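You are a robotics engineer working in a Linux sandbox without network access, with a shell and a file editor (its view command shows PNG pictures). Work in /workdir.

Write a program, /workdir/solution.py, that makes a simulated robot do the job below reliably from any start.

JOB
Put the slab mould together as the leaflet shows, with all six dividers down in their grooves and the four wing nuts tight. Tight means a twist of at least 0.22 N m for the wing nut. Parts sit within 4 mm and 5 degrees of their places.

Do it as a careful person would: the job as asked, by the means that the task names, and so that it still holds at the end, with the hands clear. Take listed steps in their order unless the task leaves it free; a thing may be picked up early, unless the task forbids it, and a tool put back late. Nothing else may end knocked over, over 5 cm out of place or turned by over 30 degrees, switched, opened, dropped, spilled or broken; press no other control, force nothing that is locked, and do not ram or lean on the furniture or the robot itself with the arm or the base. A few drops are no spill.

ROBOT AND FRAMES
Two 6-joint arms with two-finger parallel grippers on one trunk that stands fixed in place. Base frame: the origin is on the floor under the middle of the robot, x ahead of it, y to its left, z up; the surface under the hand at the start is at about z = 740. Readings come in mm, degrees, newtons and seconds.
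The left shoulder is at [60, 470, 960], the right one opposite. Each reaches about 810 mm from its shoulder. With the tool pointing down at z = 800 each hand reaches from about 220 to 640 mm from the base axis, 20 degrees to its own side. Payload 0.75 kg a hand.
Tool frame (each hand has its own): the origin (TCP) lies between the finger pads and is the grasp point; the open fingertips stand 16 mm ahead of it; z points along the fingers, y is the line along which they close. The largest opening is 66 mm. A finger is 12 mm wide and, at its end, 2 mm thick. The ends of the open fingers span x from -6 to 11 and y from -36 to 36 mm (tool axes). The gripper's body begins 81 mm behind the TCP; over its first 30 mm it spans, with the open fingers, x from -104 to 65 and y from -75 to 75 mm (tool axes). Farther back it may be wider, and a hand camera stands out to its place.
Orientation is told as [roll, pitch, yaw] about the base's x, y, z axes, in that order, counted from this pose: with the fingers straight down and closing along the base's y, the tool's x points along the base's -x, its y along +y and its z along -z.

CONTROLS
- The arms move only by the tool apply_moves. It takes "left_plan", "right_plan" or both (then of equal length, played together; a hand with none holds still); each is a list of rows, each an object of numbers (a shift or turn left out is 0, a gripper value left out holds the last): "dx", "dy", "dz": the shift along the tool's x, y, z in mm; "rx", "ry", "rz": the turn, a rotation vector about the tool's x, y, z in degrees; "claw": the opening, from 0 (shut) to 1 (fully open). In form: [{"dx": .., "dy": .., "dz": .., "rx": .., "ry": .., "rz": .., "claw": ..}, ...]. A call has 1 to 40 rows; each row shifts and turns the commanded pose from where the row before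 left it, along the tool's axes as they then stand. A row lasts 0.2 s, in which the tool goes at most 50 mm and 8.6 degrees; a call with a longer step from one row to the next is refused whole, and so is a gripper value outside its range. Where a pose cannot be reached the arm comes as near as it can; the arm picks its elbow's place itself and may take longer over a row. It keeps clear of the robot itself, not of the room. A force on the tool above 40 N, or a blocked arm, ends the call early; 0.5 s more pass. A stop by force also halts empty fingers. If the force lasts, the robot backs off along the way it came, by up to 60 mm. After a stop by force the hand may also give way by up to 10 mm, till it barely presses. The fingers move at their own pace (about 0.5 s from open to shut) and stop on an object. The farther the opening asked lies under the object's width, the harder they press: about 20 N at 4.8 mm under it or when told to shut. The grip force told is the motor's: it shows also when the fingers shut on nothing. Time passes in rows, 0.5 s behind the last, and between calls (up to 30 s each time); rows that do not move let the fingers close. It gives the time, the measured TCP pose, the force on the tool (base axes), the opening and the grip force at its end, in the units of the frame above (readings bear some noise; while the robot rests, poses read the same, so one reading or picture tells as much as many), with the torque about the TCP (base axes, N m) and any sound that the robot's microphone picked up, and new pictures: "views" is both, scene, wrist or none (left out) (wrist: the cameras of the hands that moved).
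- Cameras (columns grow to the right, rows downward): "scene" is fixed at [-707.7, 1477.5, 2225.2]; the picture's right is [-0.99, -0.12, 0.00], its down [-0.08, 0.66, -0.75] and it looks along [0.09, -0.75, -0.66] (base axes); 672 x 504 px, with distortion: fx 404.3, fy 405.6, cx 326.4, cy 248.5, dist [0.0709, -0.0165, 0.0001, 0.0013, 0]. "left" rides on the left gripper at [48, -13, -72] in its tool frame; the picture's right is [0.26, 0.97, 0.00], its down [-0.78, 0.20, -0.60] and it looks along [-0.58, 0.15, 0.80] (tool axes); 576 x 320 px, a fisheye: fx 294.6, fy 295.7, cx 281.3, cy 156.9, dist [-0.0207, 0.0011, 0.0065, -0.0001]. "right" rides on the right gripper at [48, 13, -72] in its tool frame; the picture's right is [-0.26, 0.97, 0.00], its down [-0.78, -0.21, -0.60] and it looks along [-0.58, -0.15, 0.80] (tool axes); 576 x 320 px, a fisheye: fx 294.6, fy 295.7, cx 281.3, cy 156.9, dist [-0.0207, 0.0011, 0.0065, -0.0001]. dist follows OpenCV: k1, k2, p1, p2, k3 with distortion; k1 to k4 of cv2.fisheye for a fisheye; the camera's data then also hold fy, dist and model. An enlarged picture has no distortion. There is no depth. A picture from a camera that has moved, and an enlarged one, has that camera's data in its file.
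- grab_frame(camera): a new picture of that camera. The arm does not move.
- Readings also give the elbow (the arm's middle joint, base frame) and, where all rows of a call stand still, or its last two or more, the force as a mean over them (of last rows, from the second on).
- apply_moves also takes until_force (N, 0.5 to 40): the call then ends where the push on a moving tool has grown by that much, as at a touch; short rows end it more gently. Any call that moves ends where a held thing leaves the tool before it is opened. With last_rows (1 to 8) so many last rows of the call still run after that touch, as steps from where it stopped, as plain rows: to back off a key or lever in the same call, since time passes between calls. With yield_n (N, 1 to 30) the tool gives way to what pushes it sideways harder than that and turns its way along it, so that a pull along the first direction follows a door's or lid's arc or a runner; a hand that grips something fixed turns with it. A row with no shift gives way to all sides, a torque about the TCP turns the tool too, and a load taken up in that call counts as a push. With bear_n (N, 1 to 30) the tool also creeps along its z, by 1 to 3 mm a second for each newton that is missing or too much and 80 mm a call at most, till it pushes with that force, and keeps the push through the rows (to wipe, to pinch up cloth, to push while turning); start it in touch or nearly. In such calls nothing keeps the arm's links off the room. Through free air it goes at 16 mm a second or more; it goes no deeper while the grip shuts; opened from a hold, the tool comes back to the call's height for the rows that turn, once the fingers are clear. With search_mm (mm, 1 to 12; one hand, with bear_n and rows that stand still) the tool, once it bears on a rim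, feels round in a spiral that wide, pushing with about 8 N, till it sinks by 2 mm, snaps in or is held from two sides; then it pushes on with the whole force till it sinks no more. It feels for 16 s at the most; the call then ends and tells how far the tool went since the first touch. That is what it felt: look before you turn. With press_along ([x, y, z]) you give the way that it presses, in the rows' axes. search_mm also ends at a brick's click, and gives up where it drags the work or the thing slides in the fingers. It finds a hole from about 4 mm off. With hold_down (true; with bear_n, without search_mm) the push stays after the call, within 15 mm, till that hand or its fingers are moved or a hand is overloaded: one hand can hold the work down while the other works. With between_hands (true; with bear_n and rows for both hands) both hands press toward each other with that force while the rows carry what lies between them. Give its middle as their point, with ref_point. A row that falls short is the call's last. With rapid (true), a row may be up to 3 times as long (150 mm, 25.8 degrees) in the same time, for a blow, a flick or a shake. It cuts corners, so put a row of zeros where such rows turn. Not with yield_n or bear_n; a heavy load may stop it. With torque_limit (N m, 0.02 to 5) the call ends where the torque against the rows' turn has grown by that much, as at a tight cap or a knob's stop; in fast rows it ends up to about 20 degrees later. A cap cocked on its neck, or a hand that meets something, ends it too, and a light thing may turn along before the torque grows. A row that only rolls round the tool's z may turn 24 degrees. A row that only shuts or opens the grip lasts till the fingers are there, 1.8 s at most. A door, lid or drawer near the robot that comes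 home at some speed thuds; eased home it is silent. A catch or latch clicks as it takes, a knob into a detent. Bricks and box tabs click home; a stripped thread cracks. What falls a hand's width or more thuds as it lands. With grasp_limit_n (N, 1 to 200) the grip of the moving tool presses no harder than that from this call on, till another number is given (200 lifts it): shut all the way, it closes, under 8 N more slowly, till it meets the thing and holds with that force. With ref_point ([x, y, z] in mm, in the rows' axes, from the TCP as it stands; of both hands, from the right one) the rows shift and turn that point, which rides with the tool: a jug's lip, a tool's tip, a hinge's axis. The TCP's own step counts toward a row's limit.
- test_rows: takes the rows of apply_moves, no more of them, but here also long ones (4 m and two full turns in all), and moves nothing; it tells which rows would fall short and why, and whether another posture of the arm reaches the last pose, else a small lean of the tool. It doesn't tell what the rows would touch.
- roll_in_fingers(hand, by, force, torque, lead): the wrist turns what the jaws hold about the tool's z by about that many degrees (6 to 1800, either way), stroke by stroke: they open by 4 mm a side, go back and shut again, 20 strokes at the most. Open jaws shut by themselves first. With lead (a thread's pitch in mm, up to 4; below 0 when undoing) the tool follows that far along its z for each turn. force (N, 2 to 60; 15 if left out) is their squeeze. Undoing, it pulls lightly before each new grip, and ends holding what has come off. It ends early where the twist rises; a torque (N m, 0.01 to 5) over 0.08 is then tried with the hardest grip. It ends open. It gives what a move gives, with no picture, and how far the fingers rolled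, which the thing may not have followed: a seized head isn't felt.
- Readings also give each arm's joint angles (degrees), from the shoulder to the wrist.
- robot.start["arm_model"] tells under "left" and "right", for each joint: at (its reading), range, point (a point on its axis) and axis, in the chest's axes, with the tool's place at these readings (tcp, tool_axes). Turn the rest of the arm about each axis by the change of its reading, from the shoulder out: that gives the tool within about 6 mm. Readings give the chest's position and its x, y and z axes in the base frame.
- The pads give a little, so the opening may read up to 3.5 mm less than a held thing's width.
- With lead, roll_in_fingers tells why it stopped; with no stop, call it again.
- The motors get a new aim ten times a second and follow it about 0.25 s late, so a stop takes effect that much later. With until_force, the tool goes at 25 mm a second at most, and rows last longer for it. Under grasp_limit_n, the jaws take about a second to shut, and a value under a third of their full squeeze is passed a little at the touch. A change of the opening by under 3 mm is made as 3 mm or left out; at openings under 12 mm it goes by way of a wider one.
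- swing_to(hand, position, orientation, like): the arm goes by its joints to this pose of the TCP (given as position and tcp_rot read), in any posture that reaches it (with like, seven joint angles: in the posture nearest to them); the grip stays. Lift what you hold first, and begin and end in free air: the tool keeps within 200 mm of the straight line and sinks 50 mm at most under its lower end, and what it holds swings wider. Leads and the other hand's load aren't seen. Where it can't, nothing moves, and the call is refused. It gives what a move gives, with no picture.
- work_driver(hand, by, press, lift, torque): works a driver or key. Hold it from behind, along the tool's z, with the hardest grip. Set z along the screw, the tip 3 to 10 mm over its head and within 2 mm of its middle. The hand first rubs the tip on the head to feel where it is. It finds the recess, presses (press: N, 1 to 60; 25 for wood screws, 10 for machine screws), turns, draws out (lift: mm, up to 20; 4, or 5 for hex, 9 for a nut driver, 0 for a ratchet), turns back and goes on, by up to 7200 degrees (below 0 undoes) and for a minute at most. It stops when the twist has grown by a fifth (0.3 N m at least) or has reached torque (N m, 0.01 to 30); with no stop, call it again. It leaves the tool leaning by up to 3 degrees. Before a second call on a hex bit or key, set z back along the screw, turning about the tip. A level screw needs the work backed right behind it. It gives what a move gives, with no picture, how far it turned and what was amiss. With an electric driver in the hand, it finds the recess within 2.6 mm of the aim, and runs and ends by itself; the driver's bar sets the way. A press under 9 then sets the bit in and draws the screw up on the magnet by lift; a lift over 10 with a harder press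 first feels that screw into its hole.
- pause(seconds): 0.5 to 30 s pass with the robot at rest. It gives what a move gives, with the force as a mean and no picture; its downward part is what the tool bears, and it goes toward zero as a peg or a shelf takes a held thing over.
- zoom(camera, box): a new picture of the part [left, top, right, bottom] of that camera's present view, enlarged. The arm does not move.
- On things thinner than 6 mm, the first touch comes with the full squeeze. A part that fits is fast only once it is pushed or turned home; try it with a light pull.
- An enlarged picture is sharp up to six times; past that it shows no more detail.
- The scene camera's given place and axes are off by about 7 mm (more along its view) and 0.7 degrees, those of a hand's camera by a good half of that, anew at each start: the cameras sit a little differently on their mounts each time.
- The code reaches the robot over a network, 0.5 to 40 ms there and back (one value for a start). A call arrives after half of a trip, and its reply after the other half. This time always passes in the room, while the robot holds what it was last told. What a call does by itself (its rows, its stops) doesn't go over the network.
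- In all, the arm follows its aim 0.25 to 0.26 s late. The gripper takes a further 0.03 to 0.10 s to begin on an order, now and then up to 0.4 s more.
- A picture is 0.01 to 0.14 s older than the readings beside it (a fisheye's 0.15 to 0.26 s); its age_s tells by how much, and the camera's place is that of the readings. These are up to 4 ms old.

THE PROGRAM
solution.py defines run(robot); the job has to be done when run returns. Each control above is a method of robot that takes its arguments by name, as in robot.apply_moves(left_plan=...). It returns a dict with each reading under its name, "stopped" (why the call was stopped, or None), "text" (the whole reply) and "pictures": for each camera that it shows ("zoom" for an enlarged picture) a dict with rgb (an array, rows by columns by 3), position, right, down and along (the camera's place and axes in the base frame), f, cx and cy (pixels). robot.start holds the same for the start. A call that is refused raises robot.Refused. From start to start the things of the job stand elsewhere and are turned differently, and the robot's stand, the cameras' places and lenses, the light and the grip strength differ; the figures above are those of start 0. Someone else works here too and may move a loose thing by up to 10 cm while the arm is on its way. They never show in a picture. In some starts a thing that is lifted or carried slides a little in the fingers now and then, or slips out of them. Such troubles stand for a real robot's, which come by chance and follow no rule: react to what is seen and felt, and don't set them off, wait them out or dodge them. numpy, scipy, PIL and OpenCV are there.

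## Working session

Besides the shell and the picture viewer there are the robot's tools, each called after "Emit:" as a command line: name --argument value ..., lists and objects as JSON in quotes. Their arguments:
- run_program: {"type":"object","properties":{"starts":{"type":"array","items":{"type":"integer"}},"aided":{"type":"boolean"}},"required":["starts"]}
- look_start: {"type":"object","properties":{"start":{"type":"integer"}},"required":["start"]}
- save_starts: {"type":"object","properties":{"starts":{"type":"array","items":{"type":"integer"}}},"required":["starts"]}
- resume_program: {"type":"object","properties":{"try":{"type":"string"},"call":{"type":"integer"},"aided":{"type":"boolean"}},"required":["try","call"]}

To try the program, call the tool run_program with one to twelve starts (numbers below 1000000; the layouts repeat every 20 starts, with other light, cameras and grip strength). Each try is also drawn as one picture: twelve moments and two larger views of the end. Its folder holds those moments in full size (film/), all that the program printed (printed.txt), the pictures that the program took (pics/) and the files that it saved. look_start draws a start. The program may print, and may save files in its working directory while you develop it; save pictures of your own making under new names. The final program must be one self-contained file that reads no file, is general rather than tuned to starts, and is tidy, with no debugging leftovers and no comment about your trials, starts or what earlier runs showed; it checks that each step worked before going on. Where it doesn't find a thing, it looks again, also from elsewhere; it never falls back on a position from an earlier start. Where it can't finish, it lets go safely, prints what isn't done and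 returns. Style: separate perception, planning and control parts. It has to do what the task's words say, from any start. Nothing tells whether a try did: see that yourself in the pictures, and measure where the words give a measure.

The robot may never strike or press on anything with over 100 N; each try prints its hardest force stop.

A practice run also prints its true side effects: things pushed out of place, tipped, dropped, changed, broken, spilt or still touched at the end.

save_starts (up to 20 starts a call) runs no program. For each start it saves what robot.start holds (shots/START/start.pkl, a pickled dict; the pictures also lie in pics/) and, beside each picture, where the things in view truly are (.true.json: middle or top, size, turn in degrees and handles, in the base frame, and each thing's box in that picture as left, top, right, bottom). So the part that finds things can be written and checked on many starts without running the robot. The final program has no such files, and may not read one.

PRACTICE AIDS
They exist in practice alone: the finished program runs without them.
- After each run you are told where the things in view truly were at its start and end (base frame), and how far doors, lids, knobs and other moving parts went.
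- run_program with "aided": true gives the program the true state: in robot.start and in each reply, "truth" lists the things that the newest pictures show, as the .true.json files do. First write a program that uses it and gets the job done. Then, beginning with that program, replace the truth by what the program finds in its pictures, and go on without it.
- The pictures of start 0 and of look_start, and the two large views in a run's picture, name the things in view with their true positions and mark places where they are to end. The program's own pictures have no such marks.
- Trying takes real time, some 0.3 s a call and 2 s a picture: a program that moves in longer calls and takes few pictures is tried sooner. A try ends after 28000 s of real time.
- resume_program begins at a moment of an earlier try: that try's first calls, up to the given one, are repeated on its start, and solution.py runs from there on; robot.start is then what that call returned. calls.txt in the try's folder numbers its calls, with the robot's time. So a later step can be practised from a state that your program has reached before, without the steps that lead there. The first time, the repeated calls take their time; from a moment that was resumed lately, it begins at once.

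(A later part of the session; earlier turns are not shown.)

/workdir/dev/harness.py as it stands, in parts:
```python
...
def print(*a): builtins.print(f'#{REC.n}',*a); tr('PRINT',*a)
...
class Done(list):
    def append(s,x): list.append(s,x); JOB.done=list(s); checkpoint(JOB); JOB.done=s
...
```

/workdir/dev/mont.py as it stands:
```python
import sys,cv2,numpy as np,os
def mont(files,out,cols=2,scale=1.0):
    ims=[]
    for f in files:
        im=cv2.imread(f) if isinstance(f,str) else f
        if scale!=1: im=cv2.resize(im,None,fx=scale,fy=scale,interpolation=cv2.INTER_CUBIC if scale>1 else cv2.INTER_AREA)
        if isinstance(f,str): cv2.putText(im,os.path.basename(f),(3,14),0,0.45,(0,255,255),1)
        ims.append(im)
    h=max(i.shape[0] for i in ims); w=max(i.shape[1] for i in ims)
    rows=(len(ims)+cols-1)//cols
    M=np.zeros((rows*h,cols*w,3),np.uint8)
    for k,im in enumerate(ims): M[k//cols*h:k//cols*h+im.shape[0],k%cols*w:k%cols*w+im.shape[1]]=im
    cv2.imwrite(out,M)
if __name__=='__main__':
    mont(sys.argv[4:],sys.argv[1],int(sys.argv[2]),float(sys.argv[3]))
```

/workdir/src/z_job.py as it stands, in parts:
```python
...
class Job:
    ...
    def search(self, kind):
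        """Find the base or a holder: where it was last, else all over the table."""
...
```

Emit:
run_program --starts '[3,6,7,8,9,10,11,12,13,14,16,17]' --aided true

```text
start 3: the program ran to its end; ended at 1546 s after 1016 calls; force stops 0; side effects: none; picture: runs/027_start3/film.png
truly, at the start (base frame, mm): slab mould base middle [465.0, 113.0, 780.0], turned -91.0 degrees; mould side middle [414.0, 487.0, 775.0], turned -5.0 degrees; mould end middle [461.0, 387.0, 775.0], turned -5.0 degrees; long divider middle [412.0, -98.0, 775.0], turned -3.0 degrees; mould side middle [410.0, 437.0, 775.0], turned -5.0 degrees; mould end middle [457.0, 343.0, 775.0], turned -5.0 degrees; long divider middle [410.0, -138.0, 775.0], turned -3.0 degrees; short divider middle [407.0, -178.0, 775.0], turned -3.0 degrees; short divider middle [405.0, -218.0, 775.0], turned -3.0 degrees; short divider middle [403.0, -258.0, 775.0], turned -3.0 degrees; short divider middle [400.0, -298.0, 775.0], turned -3.0 degrees; wing nut middle [338.0, 399.0, 762.0], turned -5.0 degrees; wing nut middle [328.0, 345.0, 758.0], turned -105.0 degrees; wing nut middle [282.0, 403.0, 762.0], turned -5.0 degrees; wing nut middle [269.0, 325.0, 750.0], turned 87.0 degrees; divider holder middle [406.0, -198.0, 752.0], turned -93.0 degrees
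truly, at the end (base frame, mm): slab mould base middle [401.0, 123.0, 780.0], turned -103.0 degrees; mould side middle [309.0, 144.0, 783.0], turned -103.0 degrees; mould end middle [430.0, 239.0, 783.0], turned 167.0 degrees; long divider middle [431.0, 116.0, 783.0], turned 77.0 degrees; mould side middle [494.0, 102.0, 783.0], turned 77.0 degrees; mould end middle [376.0, 7.0, 783.0], turned -13.0 degrees; long divider middle [375.0, 129.0, 783.0], turned -103.0 degrees; short divider middle [387.0, 55.0, 783.0], turned 168.0 degrees; short divider middle [397.0, 100.0, 783.0], turned 167.0 degrees; short divider middle [408.0, 145.0, 783.0], turned 167.0 degrees; short divider middle [419.0, 190.0, 783.0], turned 167.0 degrees; wing nut middle [340.0, 279.0, 820.0], turned 91.0 degrees; wing nut middle [463.0, -34.0, 820.0], turned -3.0 degrees; wing nut middle [278.0, 8.0, 820.0], turned 62.0 degrees; wing nut middle [525.0, 237.0, 820.0], turned -82.0 degrees; wall holder middle [408.0, 417.0, 752.0], turned -95.0 degrees
#1016 The mould is together and its nuts are tight.
uns/027_start3 calls 1016 pics 328 real 2167 cpu 107 done 19

start 6: the program ran to its end; ended at 1523 s after 950 calls; force stops 0; side effects: none; picture: runs/027_start6/film.png
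truly, at the start (base frame, mm): slab mould base middle [433.0, 139.0, 780.0], turned -88.0 degrees; mould side middle [413.0, 504.0, 775.0], turned -1.0 degrees; mould end middle [466.0, 407.0, 775.0], turned -1.0 degrees; long divider middle [452.0, -97.0, 775.0], turned -11.0 degrees; mould side middle [412.0, 454.0, 775.0], turned -1.0 degrees; mould end middle [465.0, 363.0, 775.0], turned -1.0 degrees; long divider middle [444.0, -136.0, 775.0], turned -11.0 degrees; short divider middle [437.0, -175.0, 775.0], turned -11.0 degrees; short divider middle [429.0, -215.0, 775.0], turned -11.0 degrees; short divider middle [422.0, -254.0, 775.0], turned -11.0 degrees; short divider middle [414.0, -293.0, 775.0], turned -11.0 degrees; wing nut middle [343.0, 412.0, 762.0], turned -1.0 degrees; wing nut middle [342.0, 365.0, 762.0], turned -1.0 degrees; wing nut middle [286.0, 413.0, 762.0], turned -1.0 degrees; wing nut middle [280.0, 345.0, 758.0], turned 170.0 degrees; divider holder middle [433.0, -195.0, 752.0], turned -101.0 degrees
truly, at the end (base frame, mm): slab mould base middle [402.0, 121.0, 780.0], turned -105.0 degrees; mould side middle [311.0, 146.0, 783.0], turned -105.0 degrees; mould end middle [434.0, 236.0, 783.0], turned 165.0 degrees; long divider middle [433.0, 114.0, 783.0], turned 75.0 degrees; mould side middle [495.0, 97.0, 783.0], turned 75.0 degrees; mould end middle [374.0, 6.0, 783.0], turned -15.0 degrees; long divider middle [376.0, 128.0, 783.0], turned 75.0 degrees; short divider middle [387.0, 55.0, 783.0], turned -15.0 degrees; short divider middle [399.0, 99.0, 783.0], turned 165.0 degrees; short divider middle [410.0, 143.0, 783.0], turned 165.0 degrees; short divider middle [422.0, 188.0, 783.0], turned 165.0 degrees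; wing nut middle [346.0, 280.0, 820.0], turned 76.0 degrees; wing nut middle [459.0, -38.0, 820.0], turned -8.0 degrees; wing nut middle [275.0, 11.0, 820.0], turned 50.0 degrees; wing nut middle [530.0, 231.0, 820.0], turned 97.0 degrees; wall holder middle [411.0, 434.0, 752.0], turned -91.0 degrees
#512 wing nut 1: the nut #0 is not where it was
#649 wing nut 2: the nut #1 is not where it was
#950 The mould is together and its nuts are tight.
uns/027_start6 calls 950 pics 308 real 2180 cpu 97 done 19

start 7: the program ran to its end; ended at 1601 s after 1074 calls; force stops 0; side effects: none; picture: runs/027_start7/film.png
truly, at the start (base frame, mm): slab mould base middle [521.0, 41.0, 780.0], turned -92.0 degrees; mould side middle [522.0, 397.0, 775.0], turned 1.0 degrees; mould end middle [578.0, 302.0, 775.0], turned 1.0 degrees; long divider middle [489.0, -192.0, 775.0], turned -8.0 degrees; mould side middle [523.0, 347.0, 775.0], turned 1.0 degrees; mould end middle [579.0, 258.0, 775.0], turned 1.0 degrees; long divider middle [484.0, -231.0, 775.0], turned -8.0 degrees; short divider middle [478.0, -271.0, 775.0], turned -8.0 degrees; short divider middle [473.0, -310.0, 775.0], turned -8.0 degrees; short divider middle [467.0, -350.0, 775.0], turned -8.0 degrees; short divider middle [462.0, -390.0, 775.0], turned -8.0 degrees; wing nut middle [455.0, 302.0, 762.0], turned 1.0 degrees; wing nut middle [456.0, 255.0, 762.0], turned 1.0 degrees; wing nut middle [398.0, 302.0, 762.0], turned 1.0 degrees; wing nut middle [359.0, 229.0, 750.0], turned 6.0 degrees; divider holder middle [475.0, -291.0, 752.0], turned -98.0 degrees
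truly, at the end (base frame, mm): slab mould base middle [412.0, 28.0, 780.0], turned -90.0 degrees; mould side middle [317.0, 28.0, 783.0], turned -90.0 degrees; mould end middle [412.0, 147.0, 783.0], turned -180.0 degrees; long divider middle [384.0, 28.0, 783.0], turned -90.0 degrees; mould side middle [508.0, 28.0, 783.0], turned 90.0 degrees; mould end middle [414.0, -90.0, 783.0], turned 0.0 degrees; long divider middle [442.0, 28.0, 783.0], turned -90.0 degrees; short divider middle [414.0, -41.0, 783.0], turned -180.0 degrees; short divider middle [413.0, 5.0, 783.0], turned -180.0 degrees; short divider middle [413.0, 51.0, 783.0], turned -180.0 degrees; short divider middle [412.0, 98.0, 783.0], turned -180.0 degrees; wing nut middle [316.0, 166.0, 820.0], turned 55.0 degrees; wing nut middle [508.0, -111.0, 820.0], turned -36.0 degrees; wing nut middle [506.0, 167.0, 820.0], turned 91.0 degrees; wing nut middle [318.0, -112.0, 820.0], turned -179.0 degrees; divider holder middle [475.0, -291.0, 752.0], turned -98.0 degrees
#1074 The mould is together and its nuts are tight.
uns/027_start7 calls 1074 pics 347 real 2331 cpu 109 done 19

start 8: the program ran to its end; ended at 1590 s after 1060 calls; force stops 0; side effects: none; picture: runs/027_start8/film.png
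truly, at the start (base frame, mm): slab mould base middle [465.0, 55.0, 780.0], turned -93.0 degrees; mould side middle [460.0, 440.0, 775.0], turned 0.0 degrees; mould end middle [515.0, 344.0, 775.0], turned 0.0 degrees; long divider middle [459.0, -151.0, 775.0], turned -2.0 degrees; mould side middle [460.0, 390.0, 775.0], turned 0.0 degrees; mould end middle [515.0, 300.0, 775.0], turned 0.0 degrees; long divider middle [458.0, -191.0, 775.0], turned -2.0 degrees; short divider middle [457.0, -231.0, 775.0], turned -2.0 degrees; short divider middle [456.0, -271.0, 775.0], turned -2.0 degrees; short divider middle [455.0, -311.0, 775.0], turned -2.0 degrees; short divider middle [454.0, -351.0, 775.0], turned -2.0 degrees; wing nut middle [357.0, 342.0, 758.0], turned 105.0 degrees; wing nut middle [392.0, 299.0, 762.0], turned 0.0 degrees; wing nut middle [341.0, 266.0, 751.0], turned 178.0 degrees; wing nut middle [295.0, 356.0, 750.0], turned -7.0 degrees; divider holder middle [456.0, -251.0, 752.0], turned -92.0 degrees
truly, at the end (base frame, mm): slab mould base middle [364.0, 57.0, 780.0], turned -90.0 degrees; mould side middle [269.0, 57.0, 783.0], turned -90.0 degrees; mould end middle [365.0, 178.0, 783.0], turned -180.0 degrees; long divider middle [336.0, 58.0, 783.0], turned -90.0 degrees; mould side middle [460.0, 59.0, 783.0], turned 90.0 degrees; mould end middle [365.0, -61.0, 783.0], turned 0.0 degrees; long divider middle [394.0, 59.0, 783.0], turned -90.0 degrees; short divider middle [365.0, -11.0, 783.0], turned -179.0 degrees; short divider middle [365.0, 36.0, 783.0], turned -179.0 degrees; short divider middle [365.0, 81.0, 783.0], turned -179.0 degrees; short divider middle [364.0, 127.0, 783.0], turned -179.0 degrees; wing nut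 middle [270.0, -82.0, 820.0], turned -12.0 degrees; wing nut middle [460.0, -81.0, 820.0], turned -6.0 degrees; wing nut middle [458.0, 197.0, 820.0], turned -85.0 degrees; wing nut middle [268.0, 196.0, 820.0], turned 66.0 degrees; wall holder middle [461.0, 370.0, 752.0], turned -90.0 degrees
#73 placing the base: the wall holder is not where it was
#928 wing nut 3: SVD did not converge
#928 BUG ^^^^^^^^^^^^^^^^^^^^^^^^^^^^^^^^^^^^^^^^
  File "solution.py", line 798, in align
    u, s, vt = np.linalg.svd(A, full_matrices=False)
               ~~~~~~~~~~~~~^^^^^^^^^^^^^^^^^^^^^^^^
    u, s, vh = gufunc(a, signature=signature)
               ~~~~~~^^^^^^^^^^^^^^^^^^^^^^^^
    raise LinAlgError("SVD did not converge")
numpy.linalg.LinAlgError: SVD did not converge

#987 wing nut 4: SVD did not converge
#987 BUG ^^^^^^^^^^^^^^^^^^^^^^^^^^^^^^^^^^^^^^^^
  File "solution.py", line 798, in align
    u, s, vt = np.linalg.svd(A, full_matrices=False)
               ~~~~~~~~~~~~~^^^^^^^^^^^^^^^^^^^^^^^^
    u, s, vh = gufunc(a, signature=signature)
               ~~~~~~^^^^^^^^^^^^^^^^^^^^^^^^
    raise LinAlgError("SVD did not converge")
numpy.linalg.LinAlgError: SVD did not converge

#1060 The mould is together and its nuts are tight.
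uns/027_start8 calls 1060 pics 345 real 2294 cpu 113 done 19

start 9: the program ran to its end; ended at 1457 s after 950 calls; force stops 0; side effects: none; picture: runs/027_start9/film.png
truly, at the start (base frame, mm): slab mould base middle [473.0, 72.0, 780.0], turned -83.0 degrees; mould side middle [429.0, 466.0, 775.0], turned 0.0 degrees; mould end middle [484.0, 370.0, 775.0], turned 0.0 degrees; long divider middle [472.0, -152.0, 775.0], turned 0.0 degrees; mould side middle [429.0, 416.0, 775.0], turned 0.0 degrees; mould end middle [484.0, 326.0, 775.0], turned 0.0 degrees; long divider middle [472.0, -192.0, 775.0], turned 0.0 degrees; short divider middle [472.0, -232.0, 775.0], turned 0.0 degrees; short divider middle [472.0, -272.0, 775.0], turned 0.0 degrees; short divider middle [472.0, -312.0, 775.0], turned 0.0 degrees; short divider middle [472.0, -352.0, 775.0], turned 0.0 degrees; wing nut middle [361.0, 372.0, 762.0], turned 0.0 degrees; wing nut middle [361.0, 325.0, 762.0], turned 0.0 degrees; wing nut middle [304.0, 372.0, 762.0], turned 0.0 degrees; wing nut middle [304.0, 325.0, 762.0], turned 0.0 degrees; divider holder middle [472.0, -252.0, 752.0], turned -90.0 degrees
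truly, at the end (base frame, mm): slab mould base middle [374.0, 47.0, 780.0], turned -90.0 degrees; mould side middle [278.0, 46.0, 783.0], turned -90.0 degrees; mould end middle [374.0, 165.0, 783.0], turned -180.0 degrees; long divider middle [403.0, 46.0, 783.0], turned 90.0 degrees; mould side middle [469.0, 46.0, 783.0], turned 90.0 degrees; mould end middle [374.0, -73.0, 783.0], turned 0.0 degrees; long divider middle [345.0, 46.0, 783.0], turned -90.0 degrees; short divider middle [373.0, -23.0, 783.0], turned -180.0 degrees; short divider middle [374.0, 23.0, 783.0], turned -180.0 degrees; short divider middle [374.0, 69.0, 783.0], turned -180.0 degrees; short divider middle [375.0, 115.0, 783.0], turned 180.0 degrees; wing nut middle [469.0, -92.0, 820.0], turned -11.0 degrees; wing nut middle [469.0, 186.0, 820.0], turned 92.0 degrees; wing nut middle [279.0, 186.0, 820.0], turned 60.0 degrees; wall holder middle [429.0, 396.0, 752.0], turned -90.0 degrees; divider holder middle [472.0, -252.0, 752.0], turned -90.0 degrees
#950 The mould is together and its nuts are tight.
uns/027_start9 calls 950 pics 302 real 2178 cpu 93 done 19

start 10: the program ran to its end; ended at 508 s after 345 calls; force stops 0; side effects: none; picture: runs/027_start10/film.png
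truly, at the start (base frame, mm): slab mould base middle [503.0, 84.0, 780.0], turned -92.0 degrees; mould side middle [432.0, 447.0, 775.0], turned 6.0 degrees; mould end middle [496.0, 358.0, 775.0], turned 6.0 degrees; long divider middle [501.0, -139.0, 775.0], turned -6.0 degrees; mould side middle [437.0, 398.0, 775.0], turned 6.0 degrees; mould end middle [501.0, 314.0, 775.0], turned 6.0 degrees; long divider middle [497.0, -179.0, 775.0], turned -6.0 degrees; short divider middle [493.0, -219.0, 775.0], turned -6.0 degrees; short divider middle [489.0, -259.0, 775.0], turned -6.0 degrees; short divider middle [485.0, -299.0, 775.0], turned -6.0 degrees; short divider middle [481.0, -338.0, 775.0], turned -6.0 degrees; wing nut middle [374.0, 347.0, 762.0], turned 6.0 degrees; wing nut middle [375.0, 288.0, 758.0], turned 125.0 degrees; wing nut middle [317.0, 341.0, 762.0], turned 6.0 degrees; wing nut middle [322.0, 294.0, 762.0], turned 6.0 degrees; divider holder middle [491.0, -239.0, 752.0], turned -96.0 degrees
truly, at the end (base frame, mm): slab mould base middle [365.0, 78.0, 780.0], turned -90.0 degrees; mould side middle [270.0, 77.0, 783.0], turned -90.0 degrees; mould end middle [367.0, 197.0, 783.0], turned -180.0 degrees; long divider middle [396.0, 78.0, 783.0], turned 90.0 degrees; mould side middle [460.0, 78.0, 783.0], turned 90.0 degrees; mould end middle [367.0, -42.0, 783.0], turned 0.0 degrees; long divider middle [338.0, 78.0, 783.0], turned 90.0 degrees; short divider middle [367.0, 9.0, 783.0], turned -180.0 degrees; short divider middle [489.0, -259.0, 775.0], turned -6.0 degrees; short divider middle [485.0, -299.0, 775.0], turned -6.0 degrees; short divider middle [481.0, -338.0, 775.0], turned -6.0 degrees; wing nut middle [374.0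, 347.0, 762.0], turned 6.0 degrees; wing nut middle [374.0, 290.0, 758.0], turned 125.0 degrees; wing nut middle [317.0, 341.0, 762.0], turned 6.0 degrees; wing nut middle [322.0, 294.0, 762.0], turned 6.0 degrees; wall holder middle [439.0, 378.0, 752.0], turned -84.0 degrees
#331 short 0: the short #2 has slipped out of the hand
#336 short 0: a place is out of the left hand's reach
#338 short 0: a place is out of the left hand's reach
#340 short 0: a place is out of the left hand's reach
#342 short 0: a place is out of the left hand's reach
#344 short 0: a place is out of the left hand's reach
#345 Not done: short 0, short 1, short 2, short 3, wing nut 1, wing nut 2, wing nut 3, wing nut 4
ns/027_start10 calls 345 pics 145 real 681 cpu 49 done 9

start 11: the program ran to its end; ended at 1629 s after 1021 calls; force stops 0; side effects: none; picture: runs/027_start11/film.png
truly, at the start (base frame, mm): slab mould base middle [476.0, 212.0, 780.0], turned -88.0 degrees; mould side middle [460.0, 590.0, 775.0], turned 0.0 degrees; mould end middle [515.0, 494.0, 775.0], turned 0.0 degrees; long divider middle [462.0, 5.0, 775.0], turned 1.0 degrees; mould side middle [460.0, 540.0, 775.0], turned 0.0 degrees; mould end middle [515.0, 450.0, 775.0], turned 0.0 degrees; long divider middle [463.0, -35.0, 775.0], turned 1.0 degrees; short divider middle [463.0, -75.0, 775.0], turned 1.0 degrees; short divider middle [464.0, -115.0, 775.0], turned 1.0 degrees; short divider middle [465.0, -155.0, 775.0], turned 1.0 degrees; short divider middle [465.0, -195.0, 775.0], turned 1.0 degrees; wing nut middle [392.0, 496.0, 762.0], turned 0.0 degrees; wing nut middle [392.0, 449.0, 762.0], turned 0.0 degrees; wing nut middle [308.0, 474.0, 758.0], turned 88.0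 degrees; wing nut middle [342.0, 415.0, 749.0], turned 148.0 degrees; divider holder middle [464.0, -95.0, 752.0], turned -89.0 degrees
truly, at the end (base frame, mm): slab mould base middle [363.0, 235.0, 780.0], turned -90.0 degrees; mould side middle [267.0, 236.0, 783.0], turned -90.0 degrees; mould end middle [365.0, 355.0, 783.0], turned 180.0 degrees; long divider middle [393.0, 236.0, 783.0], turned 90.0 degrees; mould side middle [458.0, 235.0, 783.0], turned 90.0 degrees; mould end middle [363.0, 116.0, 783.0], turned 0.0 degrees; long divider middle [335.0, 236.0, 783.0], turned 90.0 degrees; short divider middle [364.0, 166.0, 783.0], turned 180.0 degrees; short divider middle [364.0, 212.0, 783.0], turned 180.0 degrees; short divider middle [364.0, 258.0, 783.0], turned 180.0 degrees; short divider middle [364.0, 305.0, 783.0], turned 180.0 degrees; wing nut middle [459.0, 374.0, 820.0], turned 102.0 degrees; wing nut middle [457.0, 96.0, 820.0], turned 69.0 degrees; wing nut middle [267.0, 97.0, 820.0], turned 66.0 degrees; wing nut middle [269.0, 375.0, 820.0], turned -86.0 degrees; wall holder middle [460.0, 521.0, 752.0], turned -90.0 degrees
#876 wing nut 3: the nut #2 does not show on its stud
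#880 wing nut 3: the nut #2 does not show on its stud
#883 wing nut 3: the nut #2 does not show on its stud
#886 wing nut 3: the nut #2 does not show on its stud
#889 wing nut 3: the nut #2 does not show on its stud
#892 wing nut 3: the nut #2 does not show on its stud
#1021 Not done: wing nut 3
ns/027_start11 calls 1021 pics 330 real 2435 cpu 108 done 18

start 12: the program ran to its end; ended at 1988 s after 1291 calls; force stops 5, the hardest at 56 N; side effects: none; picture: runs/027_start12/film.png
truly, at the start (base frame, mm): slab mould base middle [489.0, 130.0, 780.0], turned -85.0 degrees; mould side middle [467.0, 490.0, 775.0], turned -4.0 degrees; mould end middle [515.0, 390.0, 775.0], turned -4.0 degrees; long divider middle [480.0, -90.0, 775.0], turned 3.0 degrees; mould side middle [463.0, 440.0, 775.0], turned -4.0 degrees; mould end middle [512.0, 346.0, 775.0], turned -4.0 degrees; long divider middle [482.0, -130.0, 775.0], turned 3.0 degrees; short divider middle [484.0, -170.0, 775.0], turned 3.0 degrees; short divider middle [486.0, -210.0, 775.0], turned 3.0 degrees; short divider middle [488.0, -250.0, 775.0], turned 3.0 degrees; short divider middle [490.0, -290.0, 775.0], turned 3.0 degrees; wing nut middle [392.0, 401.0, 762.0], turned -4.0 degrees; wing nut middle [337.0, 397.0, 758.0], turned 176.0 degrees; wing nut middle [463.0, 524.0, 751.0], turned -3.0 degrees; wing nut middle [312.0, 326.0, 749.0], turned 149.0 degrees; divider holder middle [485.0, -190.0, 752.0], turned -87.0 degrees
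truly, at the end (base frame, mm): slab mould base middle [356.0, 105.0, 780.0], turned -95.0 degrees; mould side middle [261.0, 111.0, 783.0], turned -94.0 degrees; mould end middle [367.0, 223.0, 783.0], turned 176.0 degrees; long divider middle [385.0, 103.0, 783.0], turned 85.0 degrees; mould side middle [451.0, 97.0, 783.0], turned 85.0 degrees; mould end middle [347.0, -15.0, 783.0], turned -4.0 degrees; long divider middle [328.0, 106.0, 783.0], turned 85.0 degrees; short divider middle [355.0, 82.0, 783.0], turned -4.0 degrees; short divider middle [351.0, 35.0, 783.0], turned 176.0 degrees; short divider middle [359.0, 127.0, 783.0], turned 176.0 degrees; short divider middle [362.0, 173.0, 783.0], turned 176.0 degrees; wing nut middle [273.0, 251.0, 820.0], turned 51.0 degrees; wing nut middle [440.0, -41.0, 820.0], turned 151.0 degrees; wing nut middle [462.0, 236.0, 820.0], turned 96.0 degrees; wing nut middle [251.0, -27.0, 820.0], turned 60.0 degrees; wall holder middle [481.0, 423.0, 752.0], turned -91.0 degrees
#75 gathering the nuts: the left hand did not get hold of the nut #2
#317 long 0: the long #0 has slipped out of the hand
#592 standing the nuts up: the nut #0 has slipped out of the hand
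#677 standing the nuts up: the left hand did not get hold of the nut #3
#964 wing nut 2: the nut #1 is not where it was
#1291 Not done: side +
ns/027_start12 calls 1291 pics 431 real 2744 cpu 153 done 18

start 13: the program ran to its end; ended at 1503 s after 1005 calls; force stops 0; side effects: none; picture: runs/027_start13/film.png
truly, at the start (base frame, mm): slab mould base middle [506.0, 34.0, 780.0], turned -86.0 degrees; mould side middle [463.0, 418.0, 775.0], turned -7.0 degrees; mould end middle [506.0, 316.0, 775.0], turned -7.0 degrees; long divider middle [439.0, -192.0, 775.0], turned -11.0 degrees; mould side middle [457.0, 368.0, 775.0], turned -7.0 degrees; mould end middle [501.0, 272.0, 775.0], turned -7.0 degrees; long divider middle [431.0, -231.0, 775.0], turned -11.0 degrees; short divider middle [424.0, -271.0, 775.0], turned -11.0 degrees; short divider middle [416.0, -310.0, 775.0], turned -11.0 degrees; short divider middle [409.0, -349.0, 775.0], turned -11.0 degrees; short divider middle [402.0, -389.0, 775.0], turned -11.0 degrees; wing nut middle [384.0, 333.0, 762.0], turned -7.0 degrees; wing nut middle [379.0, 286.0, 762.0], turned -7.0 degrees; wing nut middle [328.0, 340.0, 762.0], turned -7.0 degrees; wing nut middle [280.0, 267.0, 749.0], turned 54.0 degrees; divider holder middle [420.0, -290.0, 752.0], turned -101.0 degrees
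truly, at the end (base frame, mm): slab mould base middle [360.0, 43.0, 780.0], turned -88.0 degrees; mould side middle [264.0, 39.0, 783.0], turned -88.0 degrees; mould end middle [354.0, 162.0, 783.0], turned -177.0 degrees; long divider middle [388.0, 45.0, 783.0], turned -88.0 degrees; mould side middle [455.0, 47.0, 783.0], turned 92.0 degrees; mould end middle [363.0, -76.0, 783.0], turned 3.0 degrees; long divider middle [330.0, 42.0, 783.0], turned -88.0 degrees; short divider middle [361.0, -26.0, 783.0], turned -177.0 degrees; short divider middle [360.0, 21.0, 783.0], turned -177.0 degrees; short divider middle [358.0, 66.0, 783.0], turned -177.0 degrees; short divider middle [357.0, 112.0, 783.0], turned -177.0 degrees; wing nut middle [460.0, -92.0, 820.0], turned -21.0 degrees; wing nut middle [270.0, -100.0, 820.0], turned 6.0 degrees; wing nut middle [449.0, 186.0, 820.0], turned 73.0 degrees; wing nut middle [259.0, 178.0, 820.0], turned -105.0 degrees; wall holder middle [457.0, 350.0, 752.0], turned -97.0 degrees
#496 short 3: SVD did not converge
#496 BUG ^^^^^^^^^^^^^^^^^^^^^^^^^^^^^^^^^^^^^^^^
  File "solution.py", line 798, in align
    u, s, vt = np.linalg.svd(A, full_matrices=False)
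               ~~~~~~~~~~~~~^^^^^^^^^^^^^^^^^^^^^^^^
    u, s, vh = gufunc(a, signature=signature)
               ~~~~~~^^^^^^^^^^^^^^^^^^^^^^^^
    raise LinAlgError("SVD did not converge")
numpy.linalg.LinAlgError: SVD did not converge

#785 wing nut 3: the nut #2 is not where it was
#1005 The mould is together and its nuts are tight.
ns/027_start13 calls 1005 pics 328 real 2187 cpu 103 done 19

start 14: the program ran to its end; ended at 1646 s after 1052 calls; force stops 0; side effects: none; picture: runs/027_start14/film.png
truly, at the start (base frame, mm): slab mould base middle [476.0, 55.0, 780.0], turned -87.0 degrees; mould side middle [441.0, 452.0, 775.0], turned -4.0 degrees; mould end middle [489.0, 353.0, 775.0], turned -4.0 degrees; long divider middle [455.0, -145.0, 775.0], turned 0.0 degrees; mould side middle [437.0, 402.0, 775.0], turned -4.0 degrees; mould end middle [486.0, 309.0, 775.0], turned -4.0 degrees; long divider middle [455.0, -185.0, 775.0], turned 0.0 degrees; short divider middle [455.0, -225.0, 775.0], turned 0.0 degrees; short divider middle [455.0, -265.0, 775.0], turned 0.0 degrees; short divider middle [455.0, -305.0, 775.0], turned 0.0 degrees; short divider middle [455.0, -345.0, 775.0], turned 0.0 degrees; wing nut middle [366.0, 363.0, 762.0], turned -4.0 degrees; wing nut middle [363.0, 316.0, 762.0], turned -4.0 degrees; wing nut middle [460.0, 256.0, 748.0], turned 9.0 degrees; wing nut middle [314.0, 308.0, 758.0], turned -60.0 degrees; divider holder middle [455.0, -245.0, 752.0], turned -90.0 degrees
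truly, at the end (base frame, mm): slab mould base middle [361.0, 59.0, 780.0], turned -90.0 degrees; mould side middle [265.0, 58.0, 783.0], turned -90.0 degrees; mould end middle [361.0, 178.0, 783.0], turned -180.0 degrees; long divider middle [333.0, 58.0, 783.0], turned -90.0 degrees; mould side middle [456.0, 59.0, 783.0], turned 90.0 degrees; mould end middle [362.0, -60.0, 783.0], turned 0.0 degrees; long divider middle [391.0, 59.0, 783.0], turned -90.0 degrees; short divider middle [362.0, -11.0, 783.0], turned -180.0 degrees; short divider middle [362.0, 35.0, 783.0], turned -180.0 degrees; short divider middle [361.0, 81.0, 783.0], turned -180.0 degrees; short divider middle [361.0, 128.0, 783.0], turned -180.0 degrees; wing nut middle [455.0, -80.0, 820.0], turned -24.0 degrees; wing nut middle [266.0, 198.0, 820.0], turned 64.0 degrees; wing nut middle [456.0, 198.0, 820.0], turned -90.0 degrees; wing nut middle [265.0, -80.0, 820.0], turned -170.0 degrees; wall holder middle [438.0, 381.0, 752.0], turned -93.0 degrees
#58 gathering the nuts: the nut #3 was pushed aside
#75 gathering the nuts: the nut #3 was pushed aside
#94 gathering the nuts: the nut #3 was pushed aside
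#113 gathering the nuts: the nut #3 was pushed aside
#445 short 1: SVD did not converge
#445 BUG ^^^^^^^^^^^^^^^^^^^^^^^^^^^^^^^^^^^^^^^^
  File "solution.py", line 798, in align
    u, s, vt = np.linalg.svd(A, full_matrices=False)
               ~~~~~~~~~~~~~^^^^^^^^^^^^^^^^^^^^^^^^
    u, s, vh = gufunc(a, signature=signature)
               ~~~~~~^^^^^^^^^^^^^^^^^^^^^^^^
    raise LinAlgError("SVD did not converge")
numpy.linalg.LinAlgError: SVD did not converge

#1052 The mould is together and its nuts are tight.
ns/027_start14 calls 1052 pics 361 real 2375 cpu 118 done 19

start 16: the program ran to its end; ended at 1529 s after 1005 calls; force stops 0; side effects: none; picture: runs/027_start16/film.png
truly, at the start (base frame, mm): slab mould base middle [473.0, 64.0, 780.0], turned 88.0 degrees; mould side middle [449.0, 466.0, 775.0], turned 3.0 degrees; mould end middle [509.0, 373.0, 775.0], turned 3.0 degrees; long divider middle [424.0, -153.0, 775.0], turned 7.0 degrees; mould side middle [452.0, 416.0, 775.0], turned 3.0 degrees; mould end middle [511.0, 329.0, 775.0], turned 3.0 degrees; long divider middle [429.0, -192.0, 775.0], turned 7.0 degrees; short divider middle [433.0, -232.0, 775.0], turned 7.0 degrees; short divider middle [438.0, -272.0, 775.0], turned 7.0 degrees; short divider middle [443.0, -312.0, 775.0], turned 7.0 degrees; short divider middle [447.0, -351.0, 775.0], turned 7.0 degrees; wing nut middle [386.0, 368.0, 762.0], turned 3.0 degrees; wing nut middle [358.0, 303.0, 758.0], turned -56.0 degrees; wing nut middle [329.0, 365.0, 762.0], turned 3.0 degrees; wing nut middle [301.0, 319.0, 758.0], turned -92.0 degrees; divider holder middle [436.0, -252.0, 752.0], turned -83.0 degrees
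truly, at the end (base frame, mm): slab mould base middle [373.0, 57.0, 780.0], turned 90.0 degrees; mould side middle [278.0, 57.0, 783.0], turned -90.0 degrees; mould end middle [374.0, 176.0, 783.0], turned -180.0 degrees; long divider middle [403.0, 58.0, 783.0], turned -90.0 degrees; mould side middle [469.0, 58.0, 783.0], turned 90.0 degrees; mould end middle [374.0, -62.0, 783.0], turned 1.0 degrees; long divider middle [345.0, 57.0, 783.0], turned -90.0 degrees; short divider middle [374.0, -11.0, 783.0], turned -180.0 degrees; short divider middle [374.0, 35.0, 783.0], turned -180.0 degrees; short divider middle [374.0, 81.0, 783.0], turned -180.0 degrees; short divider middle [374.0, 126.0, 783.0], turned -180.0 degrees; wing nut middle [277.0, 195.0, 820.0], turned 44.0 degrees; wing nut middle [469.0, -82.0, 820.0], turned 160.0 degrees; wing nut middle [279.0, -83.0, 820.0], turned 9.0 degrees; wing nut middle [467.0, 196.0, 820.0], turned -92.0 degrees; wall holder middle [453.0, 396.0, 752.0], turned -87.0 degrees
#229 long 0: SVD did not converge
#229 BUG ^^^^^^^^^^^^^^^^^^^^^^^^^^^^^^^^^^^^^^^^
  File "solution.py", line 798, in align
    u, s, vt = np.linalg.svd(A, full_matrices=False)
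               ~~~~~~~~~~~~~^^^^^^^^^^^^^^^^^^^^^^^^
    u, s, vh = gufunc(a, signature=signature)
               ~~~~~~^^^^^^^^^^^^^^^^^^^^^^^^
    raise LinAlgError("SVD did not converge")
numpy.linalg.LinAlgError: SVD did not converge

#1005 The mould is together and its nuts are tight.
ns/027_start16 calls 1005 pics 326 real 2267 cpu 104 done 19

start 17: the program ran to its end; ended at 1690 s after 1157 calls; force stops 0; side effects: none; picture: runs/027_start17/film.png
truly, at the start (base frame, mm): slab mould base middle [483.0, 61.0, 780.0], turned -96.0 degrees; mould side middle [451.0, 464.0, 775.0], turned 4.0 degrees; mould end middle [513.0, 372.0, 775.0], turned 4.0 degrees; long divider middle [455.0, -145.0, 775.0], turned 0.0 degrees; mould side middle [455.0, 414.0, 775.0], turned 4.0 degrees; mould end middle [516.0, 328.0, 775.0], turned 4.0 degrees; long divider middle [455.0, -185.0, 775.0], turned 0.0 degrees; short divider middle [455.0, -225.0, 775.0], turned 0.0 degrees; short divider middle [455.0, -265.0, 775.0], turned 0.0 degrees; short divider middle [455.0, -305.0, 775.0], turned 0.0 degrees; short divider middle [455.0, -345.0, 775.0], turned 0.0 degrees; wing nut middle [390.0, 366.0, 762.0], turned 4.0 degrees; wing nut middle [393.0, 319.0, 762.0], turned 4.0 degrees; wing nut middle [333.0, 362.0, 762.0], turned 4.0 degrees; wing nut middle [312.0, 303.0, 758.0], turned 51.0 degrees; divider holder middle [455.0, -245.0, 752.0], turned -90.0 degrees
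truly, at the end (base frame, mm): slab mould base middle [369.0, 62.0, 780.0], turned -88.0 degrees; mould side middle [274.0, 60.0, 783.0], turned -88.0 degrees; mould end middle [366.0, 182.0, 783.0], turned -178.0 degrees; long divider middle [342.0, 62.0, 783.0], turned -88.0 degrees; mould side middle [465.0, 66.0, 783.0], turned 92.0 degrees; mould end middle [375.0, -57.0, 783.0], turned 2.0 degrees; long divider middle [400.0, 64.0, 783.0], turned -88.0 degrees; short divider middle [373.0, -6.0, 783.0], turned -178.0 degrees; short divider middle [371.0, 40.0, 783.0], turned -178.0 degrees; short divider middle [369.0, 85.0, 783.0], turned -178.0 degrees; short divider middle [368.0, 131.0, 783.0], turned -178.0 degrees; wing nut middle [269.0, 198.0, 820.0], turned 81.0 degrees; wing nut middle [469.0, -73.0, 820.0], turned -12.0 degrees; wing nut middle [459.0, 205.0, 820.0], turned 94.0 degrees; wing nut middle [279.0, -80.0, 820.0], turned 7.0 degrees; wall holder middle [456.0, 394.0, 752.0], turned -86.0 degrees
#540 standing the nuts up: the nut #2 is not where it was
#1036 wing nut 4: the nut #3 does not go onto its stud
#1038 wing nut 4: an arm was stopped on its way
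#1157 The mould is together and its nuts are tight.
ns/027_start17 calls 1157 pics 381 real 2493 cpu 121 done 19
```

```bash
cd /workdir; echo ---10; grep -v "   fit" runs/027_start10/trace.txt | awk -F'[# ]' '$2>=305' | cut -c1-230 | head -40
```

```text
---10
#306 check ends [ 1.2 -0.2 42.1  1.2 -0.7 42.7] lag [-0.1  1.   0.6] pad [-0.3 -0.1 36.3] lean 16.0 gap 2.8 true-est [-4.9  0.6 -0.4] yaw 90.0 tilt 0 90.4
#311 check ends [ 0.4  0.1  0.1  0.4 -0.4  0.1] lag [0.3 0.1 3.5] pad [-0.2 -0.1 36.4] lean 16.2 gap 2.8 true-est [-4.8  0.2 -0.1] yaw 90.0 tilt 0 90.4
#311 lowered True
#317 released long #1 [ 0.4  0.2 -0.   0.4 -0.6  0. ]
#317 CHECKPOINT  ['long 1'] t 460.8
#317 == carry short #2 right [ 0.  0. 37.] faces [-0.07  0.   -1.  ] short #2 [ 501.2 -218.4  775. ] yaw -5 pitch 0 roll 0 tilt 0 true-est [-8.2 -0.6 -0. ] yaw -6.0 tilt 0
#323 clasp right short #2 gap 2.8
#330 check ends [ 5.2 -1.  57.3  5.1  0.9 62.9] lag [0. 0. 0.] pad [ 1.1 -0.8 52.7] lean -4.0 gap 2.8 true-est [-5.7  1.6  0.9] yaw -179.0 tilt 2 -178.8
#331 !! apply_moves: ['stopped in row 4 (right hand): the held thing left the tool; the commanded pose is now the measured one']
#331 PRINT short 0: the short #2 has slipped out of the hand
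#331 CHECKPOINT trouble ['long 1'] t 483.8
#332 search plate short #2 [370.    6.5 836.5] yaw -179 pitch -0 roll 0 tilt 0 true-est [ -3.    2.5 -53.5] yaw -180.0 tilt 1
#336 PRINT short 0: a place is out of the left hand's reach
#336 CHECKPOINT trouble ['long 1'] t 495.6
#336 search plate short #2 [369.9   6.7 836.5] yaw -179 pitch -0 roll 0 tilt 0 true-est [ -2.9   2.3 -53.5] yaw -180.0 tilt 1
#338 PRINT short 0: a place is out of the left hand's reach
#338 CHECKPOINT trouble ['long 1'] t 497.3
#338 search plate short #2 [369.9   6.8 836.6] yaw -179 pitch -0 roll 0 tilt 0 true-est [ -2.9   2.2 -53.6] yaw -180.0 tilt 1
#340 PRINT short 0: a place is out of the left hand's reach
#340 CHECKPOINT trouble ['long 1'] t 499.0
#340 search plate short #2 [369.9   6.8 836.6] yaw -179 pitch -0 roll 0 tilt 0 true-est [ -2.9   2.2 -53.6] yaw -180.0 tilt 1
#342 PRINT short 0: a place is out of the left hand's reach
#342 CHECKPOINT trouble ['long 1'] t 500.7
#342 search plate short #2 [369.9   6.8 836.6] yaw -179 pitch -0 roll 0 tilt 0 true-est [ -2.9   2.2 -53.6] yaw -180.0 tilt 1
#344 PRINT short 0: a place is out of the left hand's reach
#345 PRINT Not done: short 0, short 1, short 2, short 3, wing nut 1, wing nut 2, wing nut 3, wing nut 4
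```

```bash
cd /workdir; echo ---11; awk -F'[# ]' '$2>=812 && $2<=893' runs/027_start11/trace.txt | cut -c1-250 | tail -36
```

```text
---11
#828    fit base:31/1.00 divider holder:83/1.00 end #0:31/0.84 nut #2:67/0.90 side #3:67/0.73 z2 4
#829    fit base:48/1.00 end #0:69/0.61 nut #2:104/0.92 side #3:131/0.76 z2 36
#829 sight h 3.4 turn -85 off [ 0.3  0.8 18.7] nut #2 [268.9  94.9 823.3] tilt 0 yaw -144 roll -0 true-est [ 3.1 -0.9 -0.3] yaw -145.0 tilt 0
#842    fit base:30/1.00 divider holder:85/1.00 end #0:25/0.88 nut #2:70/0.91 side #3:61/0.69 z2 5
#843    fit base:48/1.00 end #0:78/0.55 nut #2:104/0.91 side #3:133/0.76 z2 23
#843 sight h 1.8 turn -85 off [-1.8 -1.1 20.7] nut #2 [266.8  96.3 821.7] tilt 0 yaw -143 roll 0 true-est [ 3.2 -1.3  0.3] yaw 36.0 tilt 0
#850    fit base:32/1.00 divider holder:83/1.00 end #0:33/0.82 nut #2:70/0.87 side #3:67/0.73 z2 4
#851    fit base:46/1.00 end #0:71/0.54 nut #2:105/0.90 side #3:131/0.76 z2 26
#851 sight h 1.4 turn -85 off [ 2.1 -0.4 19.4] nut #2 [267.5  95.3 821.3] tilt 0 yaw -145 roll 0 true-est [ 3.5 -0.3 -0.3] yaw -145.0 tilt 0
#862    fit base:32/1.00 divider holder:85/1.00 end #0:34/0.82 nut #2:69/0.88 side #3:69/0.71 z2 4
#863    fit base:45/1.00 end #0:69/0.59 nut #2:103/0.89 side #3:133/0.77 z2 19
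#863 sight h 0.5 turn -85 off [ 2.3  1.3 20.4] nut #2 [265.4  96.7 820.4] tilt 0 yaw -144 roll 0 true-est [ 3.6 -0.7 -0.4] yaw -145.0 tilt 0
#866 !! apply_moves: ['stopped in row 10 (left hand): the torque grew by the amount asked; the commanded pose is now the measured one']
#866 stroke True -0.23 -63 gap 15.0 [ 0.6  1.6 21.6]
#872 tighten True 0.57 -85 gap 15.6 [ 0.   1.2 21.3]
#875    fit base:11/1.00 divider holder:68/1.00 end #0:13/0.54 nut #2:51/0.37 side #3:45/0.64 z2 2
#876 PRINT wing nut 3: the nut #2 does not show on its stud
#876 CHECKPOINT trouble ['wing nut 2'] t 1407.6
#879    fit base:22/1.00 divider holder:129/0.99 end #0:56/0.39 long #0:81/0.84 long #1:73/0.60 nut #2:47/0.45 short #2:85/0.53 short #3:64/0.66 short #4:35/0.71 side #2:54/0.96 side #3:35/0.86 z2 14
#880 PRINT wing nut 3: the nut #2 does not show on its stud
#880 CHECKPOINT trouble ['wing nut 2'] t 1413.2
#882    fit base:21/1.00 divider holder:129/0.99 end #0:55/0.38 long #0:79/0.85 long #1:73/0.62 nut #2:48/0.46 short #2:87/0.53 short #3:62/0.66 short #4:30/0.67 side #2:53/0.96 side #3:34/0.94 z2 5
#883 PRINT wing nut 3: the nut #2 does not show on its stud
#883 CHECKPOINT trouble ['wing nut 2'] t 1415.1
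#885    fit base:37/1.00 divider holder:124/0.99 end #0:55/0.38 long #0:78/0.83 long #1:76/0.63 nut #2:51/0.47 short #2:89/0.49 short #3:63/0.65 short #4:27/0.67 side #2:53/0.98 side #3:36/0.92 z2 5
#886 PRINT wing nut 3: the nut #2 does not show on its stud
#886 CHECKPOINT trouble ['wing nut 2'] t 1417.0
#888    fit base:22/1.00 divider holder:123/1.00 end #0:53/0.40 long #0:75/0.81 long #1:74/0.65 nut #2:52/0.50 short #2:91/0.53 short #3:64/0.66 short #4:30/0.70 side #2:50/0.98 side #3:37/0.92 z2 5
#889 PRINT wing nut 3: the nut #2 does not show on its stud
#889 CHECKPOINT trouble ['wing nut 2'] t 1418.8
#891    fit base:21/1.00 divider holder:127/0.99 end #0:57/0.42 long #0:78/0.85 long #1:72/0.64 nut #2:52/0.50 short #2:84/0.52 short #3:63/0.67 short #4:30/0.70 side #2:53/0.96 side #3:37/0.86 z2 4
#892 PRINT wing nut 3: the nut #2 does not show on its stud
```

```bash
cd /workdir; cat > dev/slides.py <<'EOF'
import sys,glob,re
for f in sorted(glob.glob(f'/workdir/runs/{sys.argv[1]}_start*/trace.txt')):
    out=[];cur=None
    for l in open(f):
        m=re.search(r'== carry (\w+ #\d) (\w+) \[(.*?)\]',l)
        if m: cur=[m[1],[float(x) for x in m[3].split()],[]]; out.append(cur)
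        m=re.search(r' pass .* to \[(.*?)\]',l)
        if m and cur: cur=[cur[0]+'p',[float(x) for x in m[1].split()],[]]; out.append(cur)
        m=re.search(r'pad \[(.*?)\] lean (\S+)',l)
        if m and cur: cur[2].append([float(x) for x in m[1].split()])
        if 'slipped out' in l and cur and '#' in l and 'nut' not in l: cur[0]+=' DROP'
    print(f.split('/')[-2][4:],' | '.join(f"{n} "+','.join(f'{p[2]-g[2]:.0f}' for p in ps) for n,g,ps in out if 'DROP' in n or any(abs(p[2]-g[2])>2.2 for p in ps)))
EOF
python3 dev/slides.py 027; grep -h "left the tool" runs/02[57]*/trace.txt | cut -c1-100; grep -c " pass " runs/027*/trace.txt | tr '\n' ' '
```

```text
start10 short #2 DROP 16
start11 end #1 -2,-2,-2,-2 | short #4p -2,-2,-2,-2
start12 side #3 3,3,3,3 | long #0 DROP  | long #0 6,6,6,6 | short #2 3,3,3,2 | short #5p 4,4,4,4
start13 short #2 -2,-2,-2,-2
start14 
start16 
start17 side #3 6,6,6,5,5,5,5
start3 side #2 5,5,5,5 | end #1 6,6,6,6
start6 
start7 side #3 4,4,4,4 | long #0 -2,-2,-2,-2,-2,-2 | short #2 5,5,5,5,5,5,4,4,5,5,5,4,4,4
start8 
start9 short #4 7,8,7,7 | short #5p 10,10,10,10,9,10,9,14,14,14,14
#861 !! apply_moves: ['stopped in row 6 (left hand): the held thing left the tool; the commanded pos
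#190 !! apply_moves: ['stopped in row 6 (left hand): the held thing left the tool; the commanded pos
#331 !! apply_moves: ['stopped in row 4 (right hand): the held thing left the tool; the commanded po
#317 !! apply_moves: ['stopped in row 7 (right hand): the held thing left the tool; the commanded po
#592 !! apply_moves: ['stopped in row 5 (left hand): the held thing left the tool; the commanded pos
runs/027_start10/trace.txt:0 runs/027_start11/trace.txt:4 runs/027_start12/trace.txt:2 runs/027_start13/trace.txt:1 runs/027_start14/trace.txt:1 runs/027_start16/trace.txt:1 runs/027_start17/trace.txt:2 runs/027_start3/trace.txt:3 runs/027_start6/trace.txt:3 runs/027_start7/trace.txt:2 runs/027_start8/trace.txt:1 runs/027_start9/trace.txt:1 
```

```bash
cd /workdir; grep -v "   fit" runs/027_start12/trace.txt | grep -n "!!\|PRINT" | grep -v "torque grew" | cut -c1-260; grep review runs/027_start12/trace.txt | cut -c1-100
```

```text
23:#75 !! apply_moves: ['stopped in row 1 (left hand): the force on the tool passed its limit at 51 N (the readings are from after the stop); the commanded pose is now the measured one']
24:#75 PRINT gathering the nuts: the left hand did not get hold of the nut #2
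93:#317 !! apply_moves: ['stopped in row 7 (right hand): the held thing left the tool; the commanded pose is now the measured one']
94:#317 PRINT long 0: the long #0 has slipped out of the hand
174:#592 !! apply_moves: ['stopped in row 5 (left hand): the held thing left the tool; the commanded pose is now the measured one']
175:#592 PRINT standing the nuts up: the nut #0 has slipped out of the hand
203:#670 !! apply_moves: ['stopped in row 2 (left hand): the force on the tool passed its limit at 42 N (the readings are from after the stop); the commanded pose is now the measured one']
205:#673 !! apply_moves: ['stopped in row 2 (left hand): the force on the tool passed its limit at 40 N (the readings are from after the stop); the commanded pose is now the measured one']
206:#674 !! apply_moves: ['stopped in row 2 (left hand): the force on the tool passed its limit at 40 N (the readings are from after the stop); the commanded pose is now the measured one']
207:#676 !! apply_moves: ['stopped in row 1 (left hand): the force on the tool passed its limit at 56 N (the readings are from after the stop); the commanded pose is now the measured one']
208:#677 PRINT standing the nuts up: the left hand did not get hold of the nut #3
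290:#964 PRINT wing nut 2: the nut #1 is not where it was
369:#1291 PRINT Not done: side +
#1291 review side - [-0.5  0.   0.4  0.5  1.3  0.4]
#1291 review side + [-1.2  0.8  4.8  1.2  0.7  5.9]
#1291 review end - [ 0.8  1.1  2.1 -0.8  0.2  1.1]
#1291 review end + [ 0.8  0.1  0.1 -0.8  1.1  1.7]
#1291 review long 0 [ 0.3  0.4  1.6 -0.3  0.5  1.5]
#1291 review long 1 [ 0.6  0.7  1.5 -0.6  0.1  2.1]
#1291 review short 0 [-0.6  0.3  1.4  0.6  0.6  2.1]
#1291 review short 1 [ 0.2  0.   1.6 -0.2  0.8  2.1]
#1291 review short 2 [-0.3  0.5  1.   0.2  0.9  1.2]
#1291 review short 3 [ 1.   0.8  2.1 -1.   0.   1.6]
#1291 CHECKPOINT  ['review'] t 1987.8
```

```bash
cd /workdir; tail -22 runs/027_start12/trace.txt | grep "fit" | cut -c1-330; ls runs/027_start12/o12[89]*; python3 dev/mont.py /tmp/m.png 1 1.0 $(ls runs/027_start12/o12[89]*| tail -2)
```

```text
#1283    fit base:132/0.77 divider holder:21/1.00 end #1:34/0.56 long #0:65/0.94 long #1:28/1.00 nut #3:49/0.41 short #2:42/0.88 short #4:45/0.84 short #5:47/0.87 side #2:55/0.69 side #3:19/0.89 z2 11
#1284    fit base:217/0.70 end #1:101/0.31 long #0:19/0.58 nut #3:90/0.61 short #5:46/0.91 side #2:93/0.42 z2 55
#1287    fit base:16/1.00 divider holder:46/1.00 end #0:42/0.90 end #1:52/0.40 long #0:69/0.59 long #1:84/0.61 nut #0:19/0.95 nut #3:37/0.54 short #2:55/0.58 short #3:46/0.72 short #4:56/0.45 short #5:49/0.37 side #2:87/0.84 side #3:57/0.98 wall holder:58/1.00 z2 58
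#1290    fit divider holder:24/0.92 end #0:72/0.71 end #1:39/0.97 long #0:67/0.91 long #1:74/0.85 nut #0:34/0.53 nut #1:33/0.24 nut #3:29/0.66 short #2:67/0.75 short #3:76/0.71 short #4:58/0.72 short #5:42/0.88 side #2:89/0.87 side #3:80/0.79 wall holder:71/1.00 z2 71
runs/027_start12/o1283_0.jpg
runs/027_start12/o1284_0.jpg
runs/027_start12/o1287_0.jpg
runs/027_start12/o1290_0.jpg
```

View /tmp/m.png

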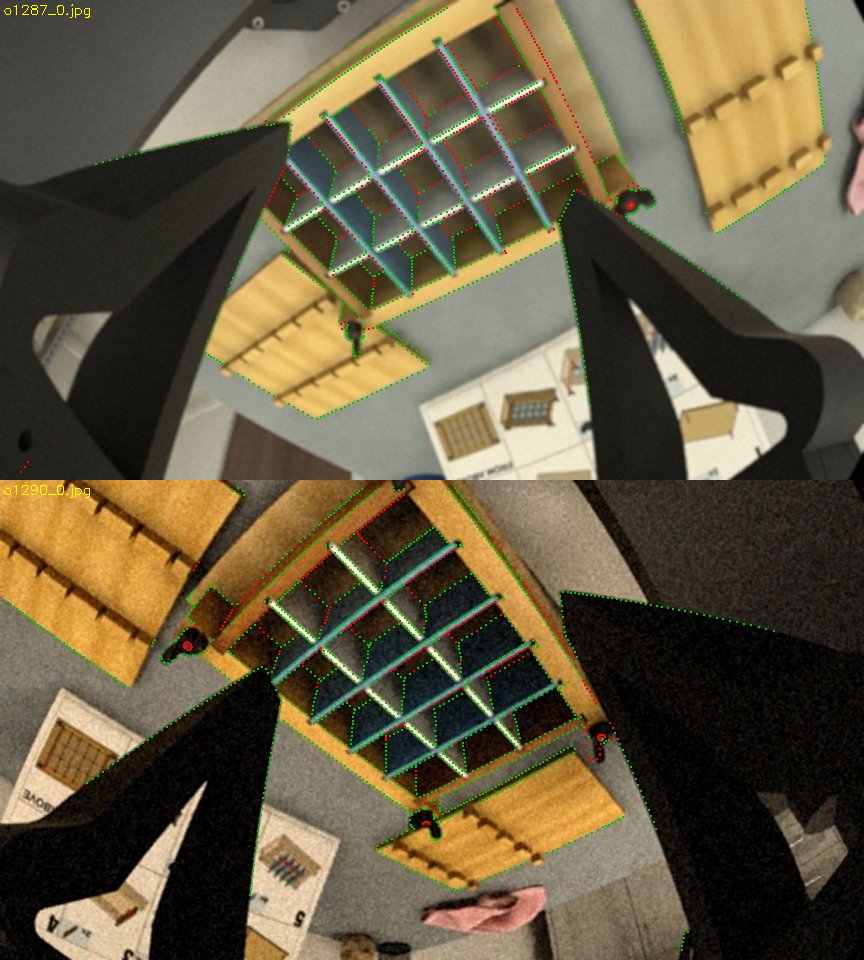

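```bash
cd /workdir; ls runs/027_start11/pics | sed -n '275,300p' | tr '\n' ' '; python3 dev/mont.py /tmp/m.png 2 0.9 runs/027_start11/o0862_0.jpg runs/027_start11/o0875_0.jpg runs/027_start11/o0879_0.jpg runs/027_start11/o0863_0.jpg
```

```text
343_left.json 343_left.png 344_zoom.json 344_zoom.png 347_left.json 347_left.png 348_zoom.json 348_zoom.png 353_left.json 353_left.png 354_zoom.json 354_zoom.png 358_left.json 358_left.png 359_zoom.json 359_zoom.png 364_left.json 364_left.png 365_zoom.json 365_zoom.png 369_right.json 369_right.png 372_right.json 372_right.png 375_right.json 375_right.png 
```

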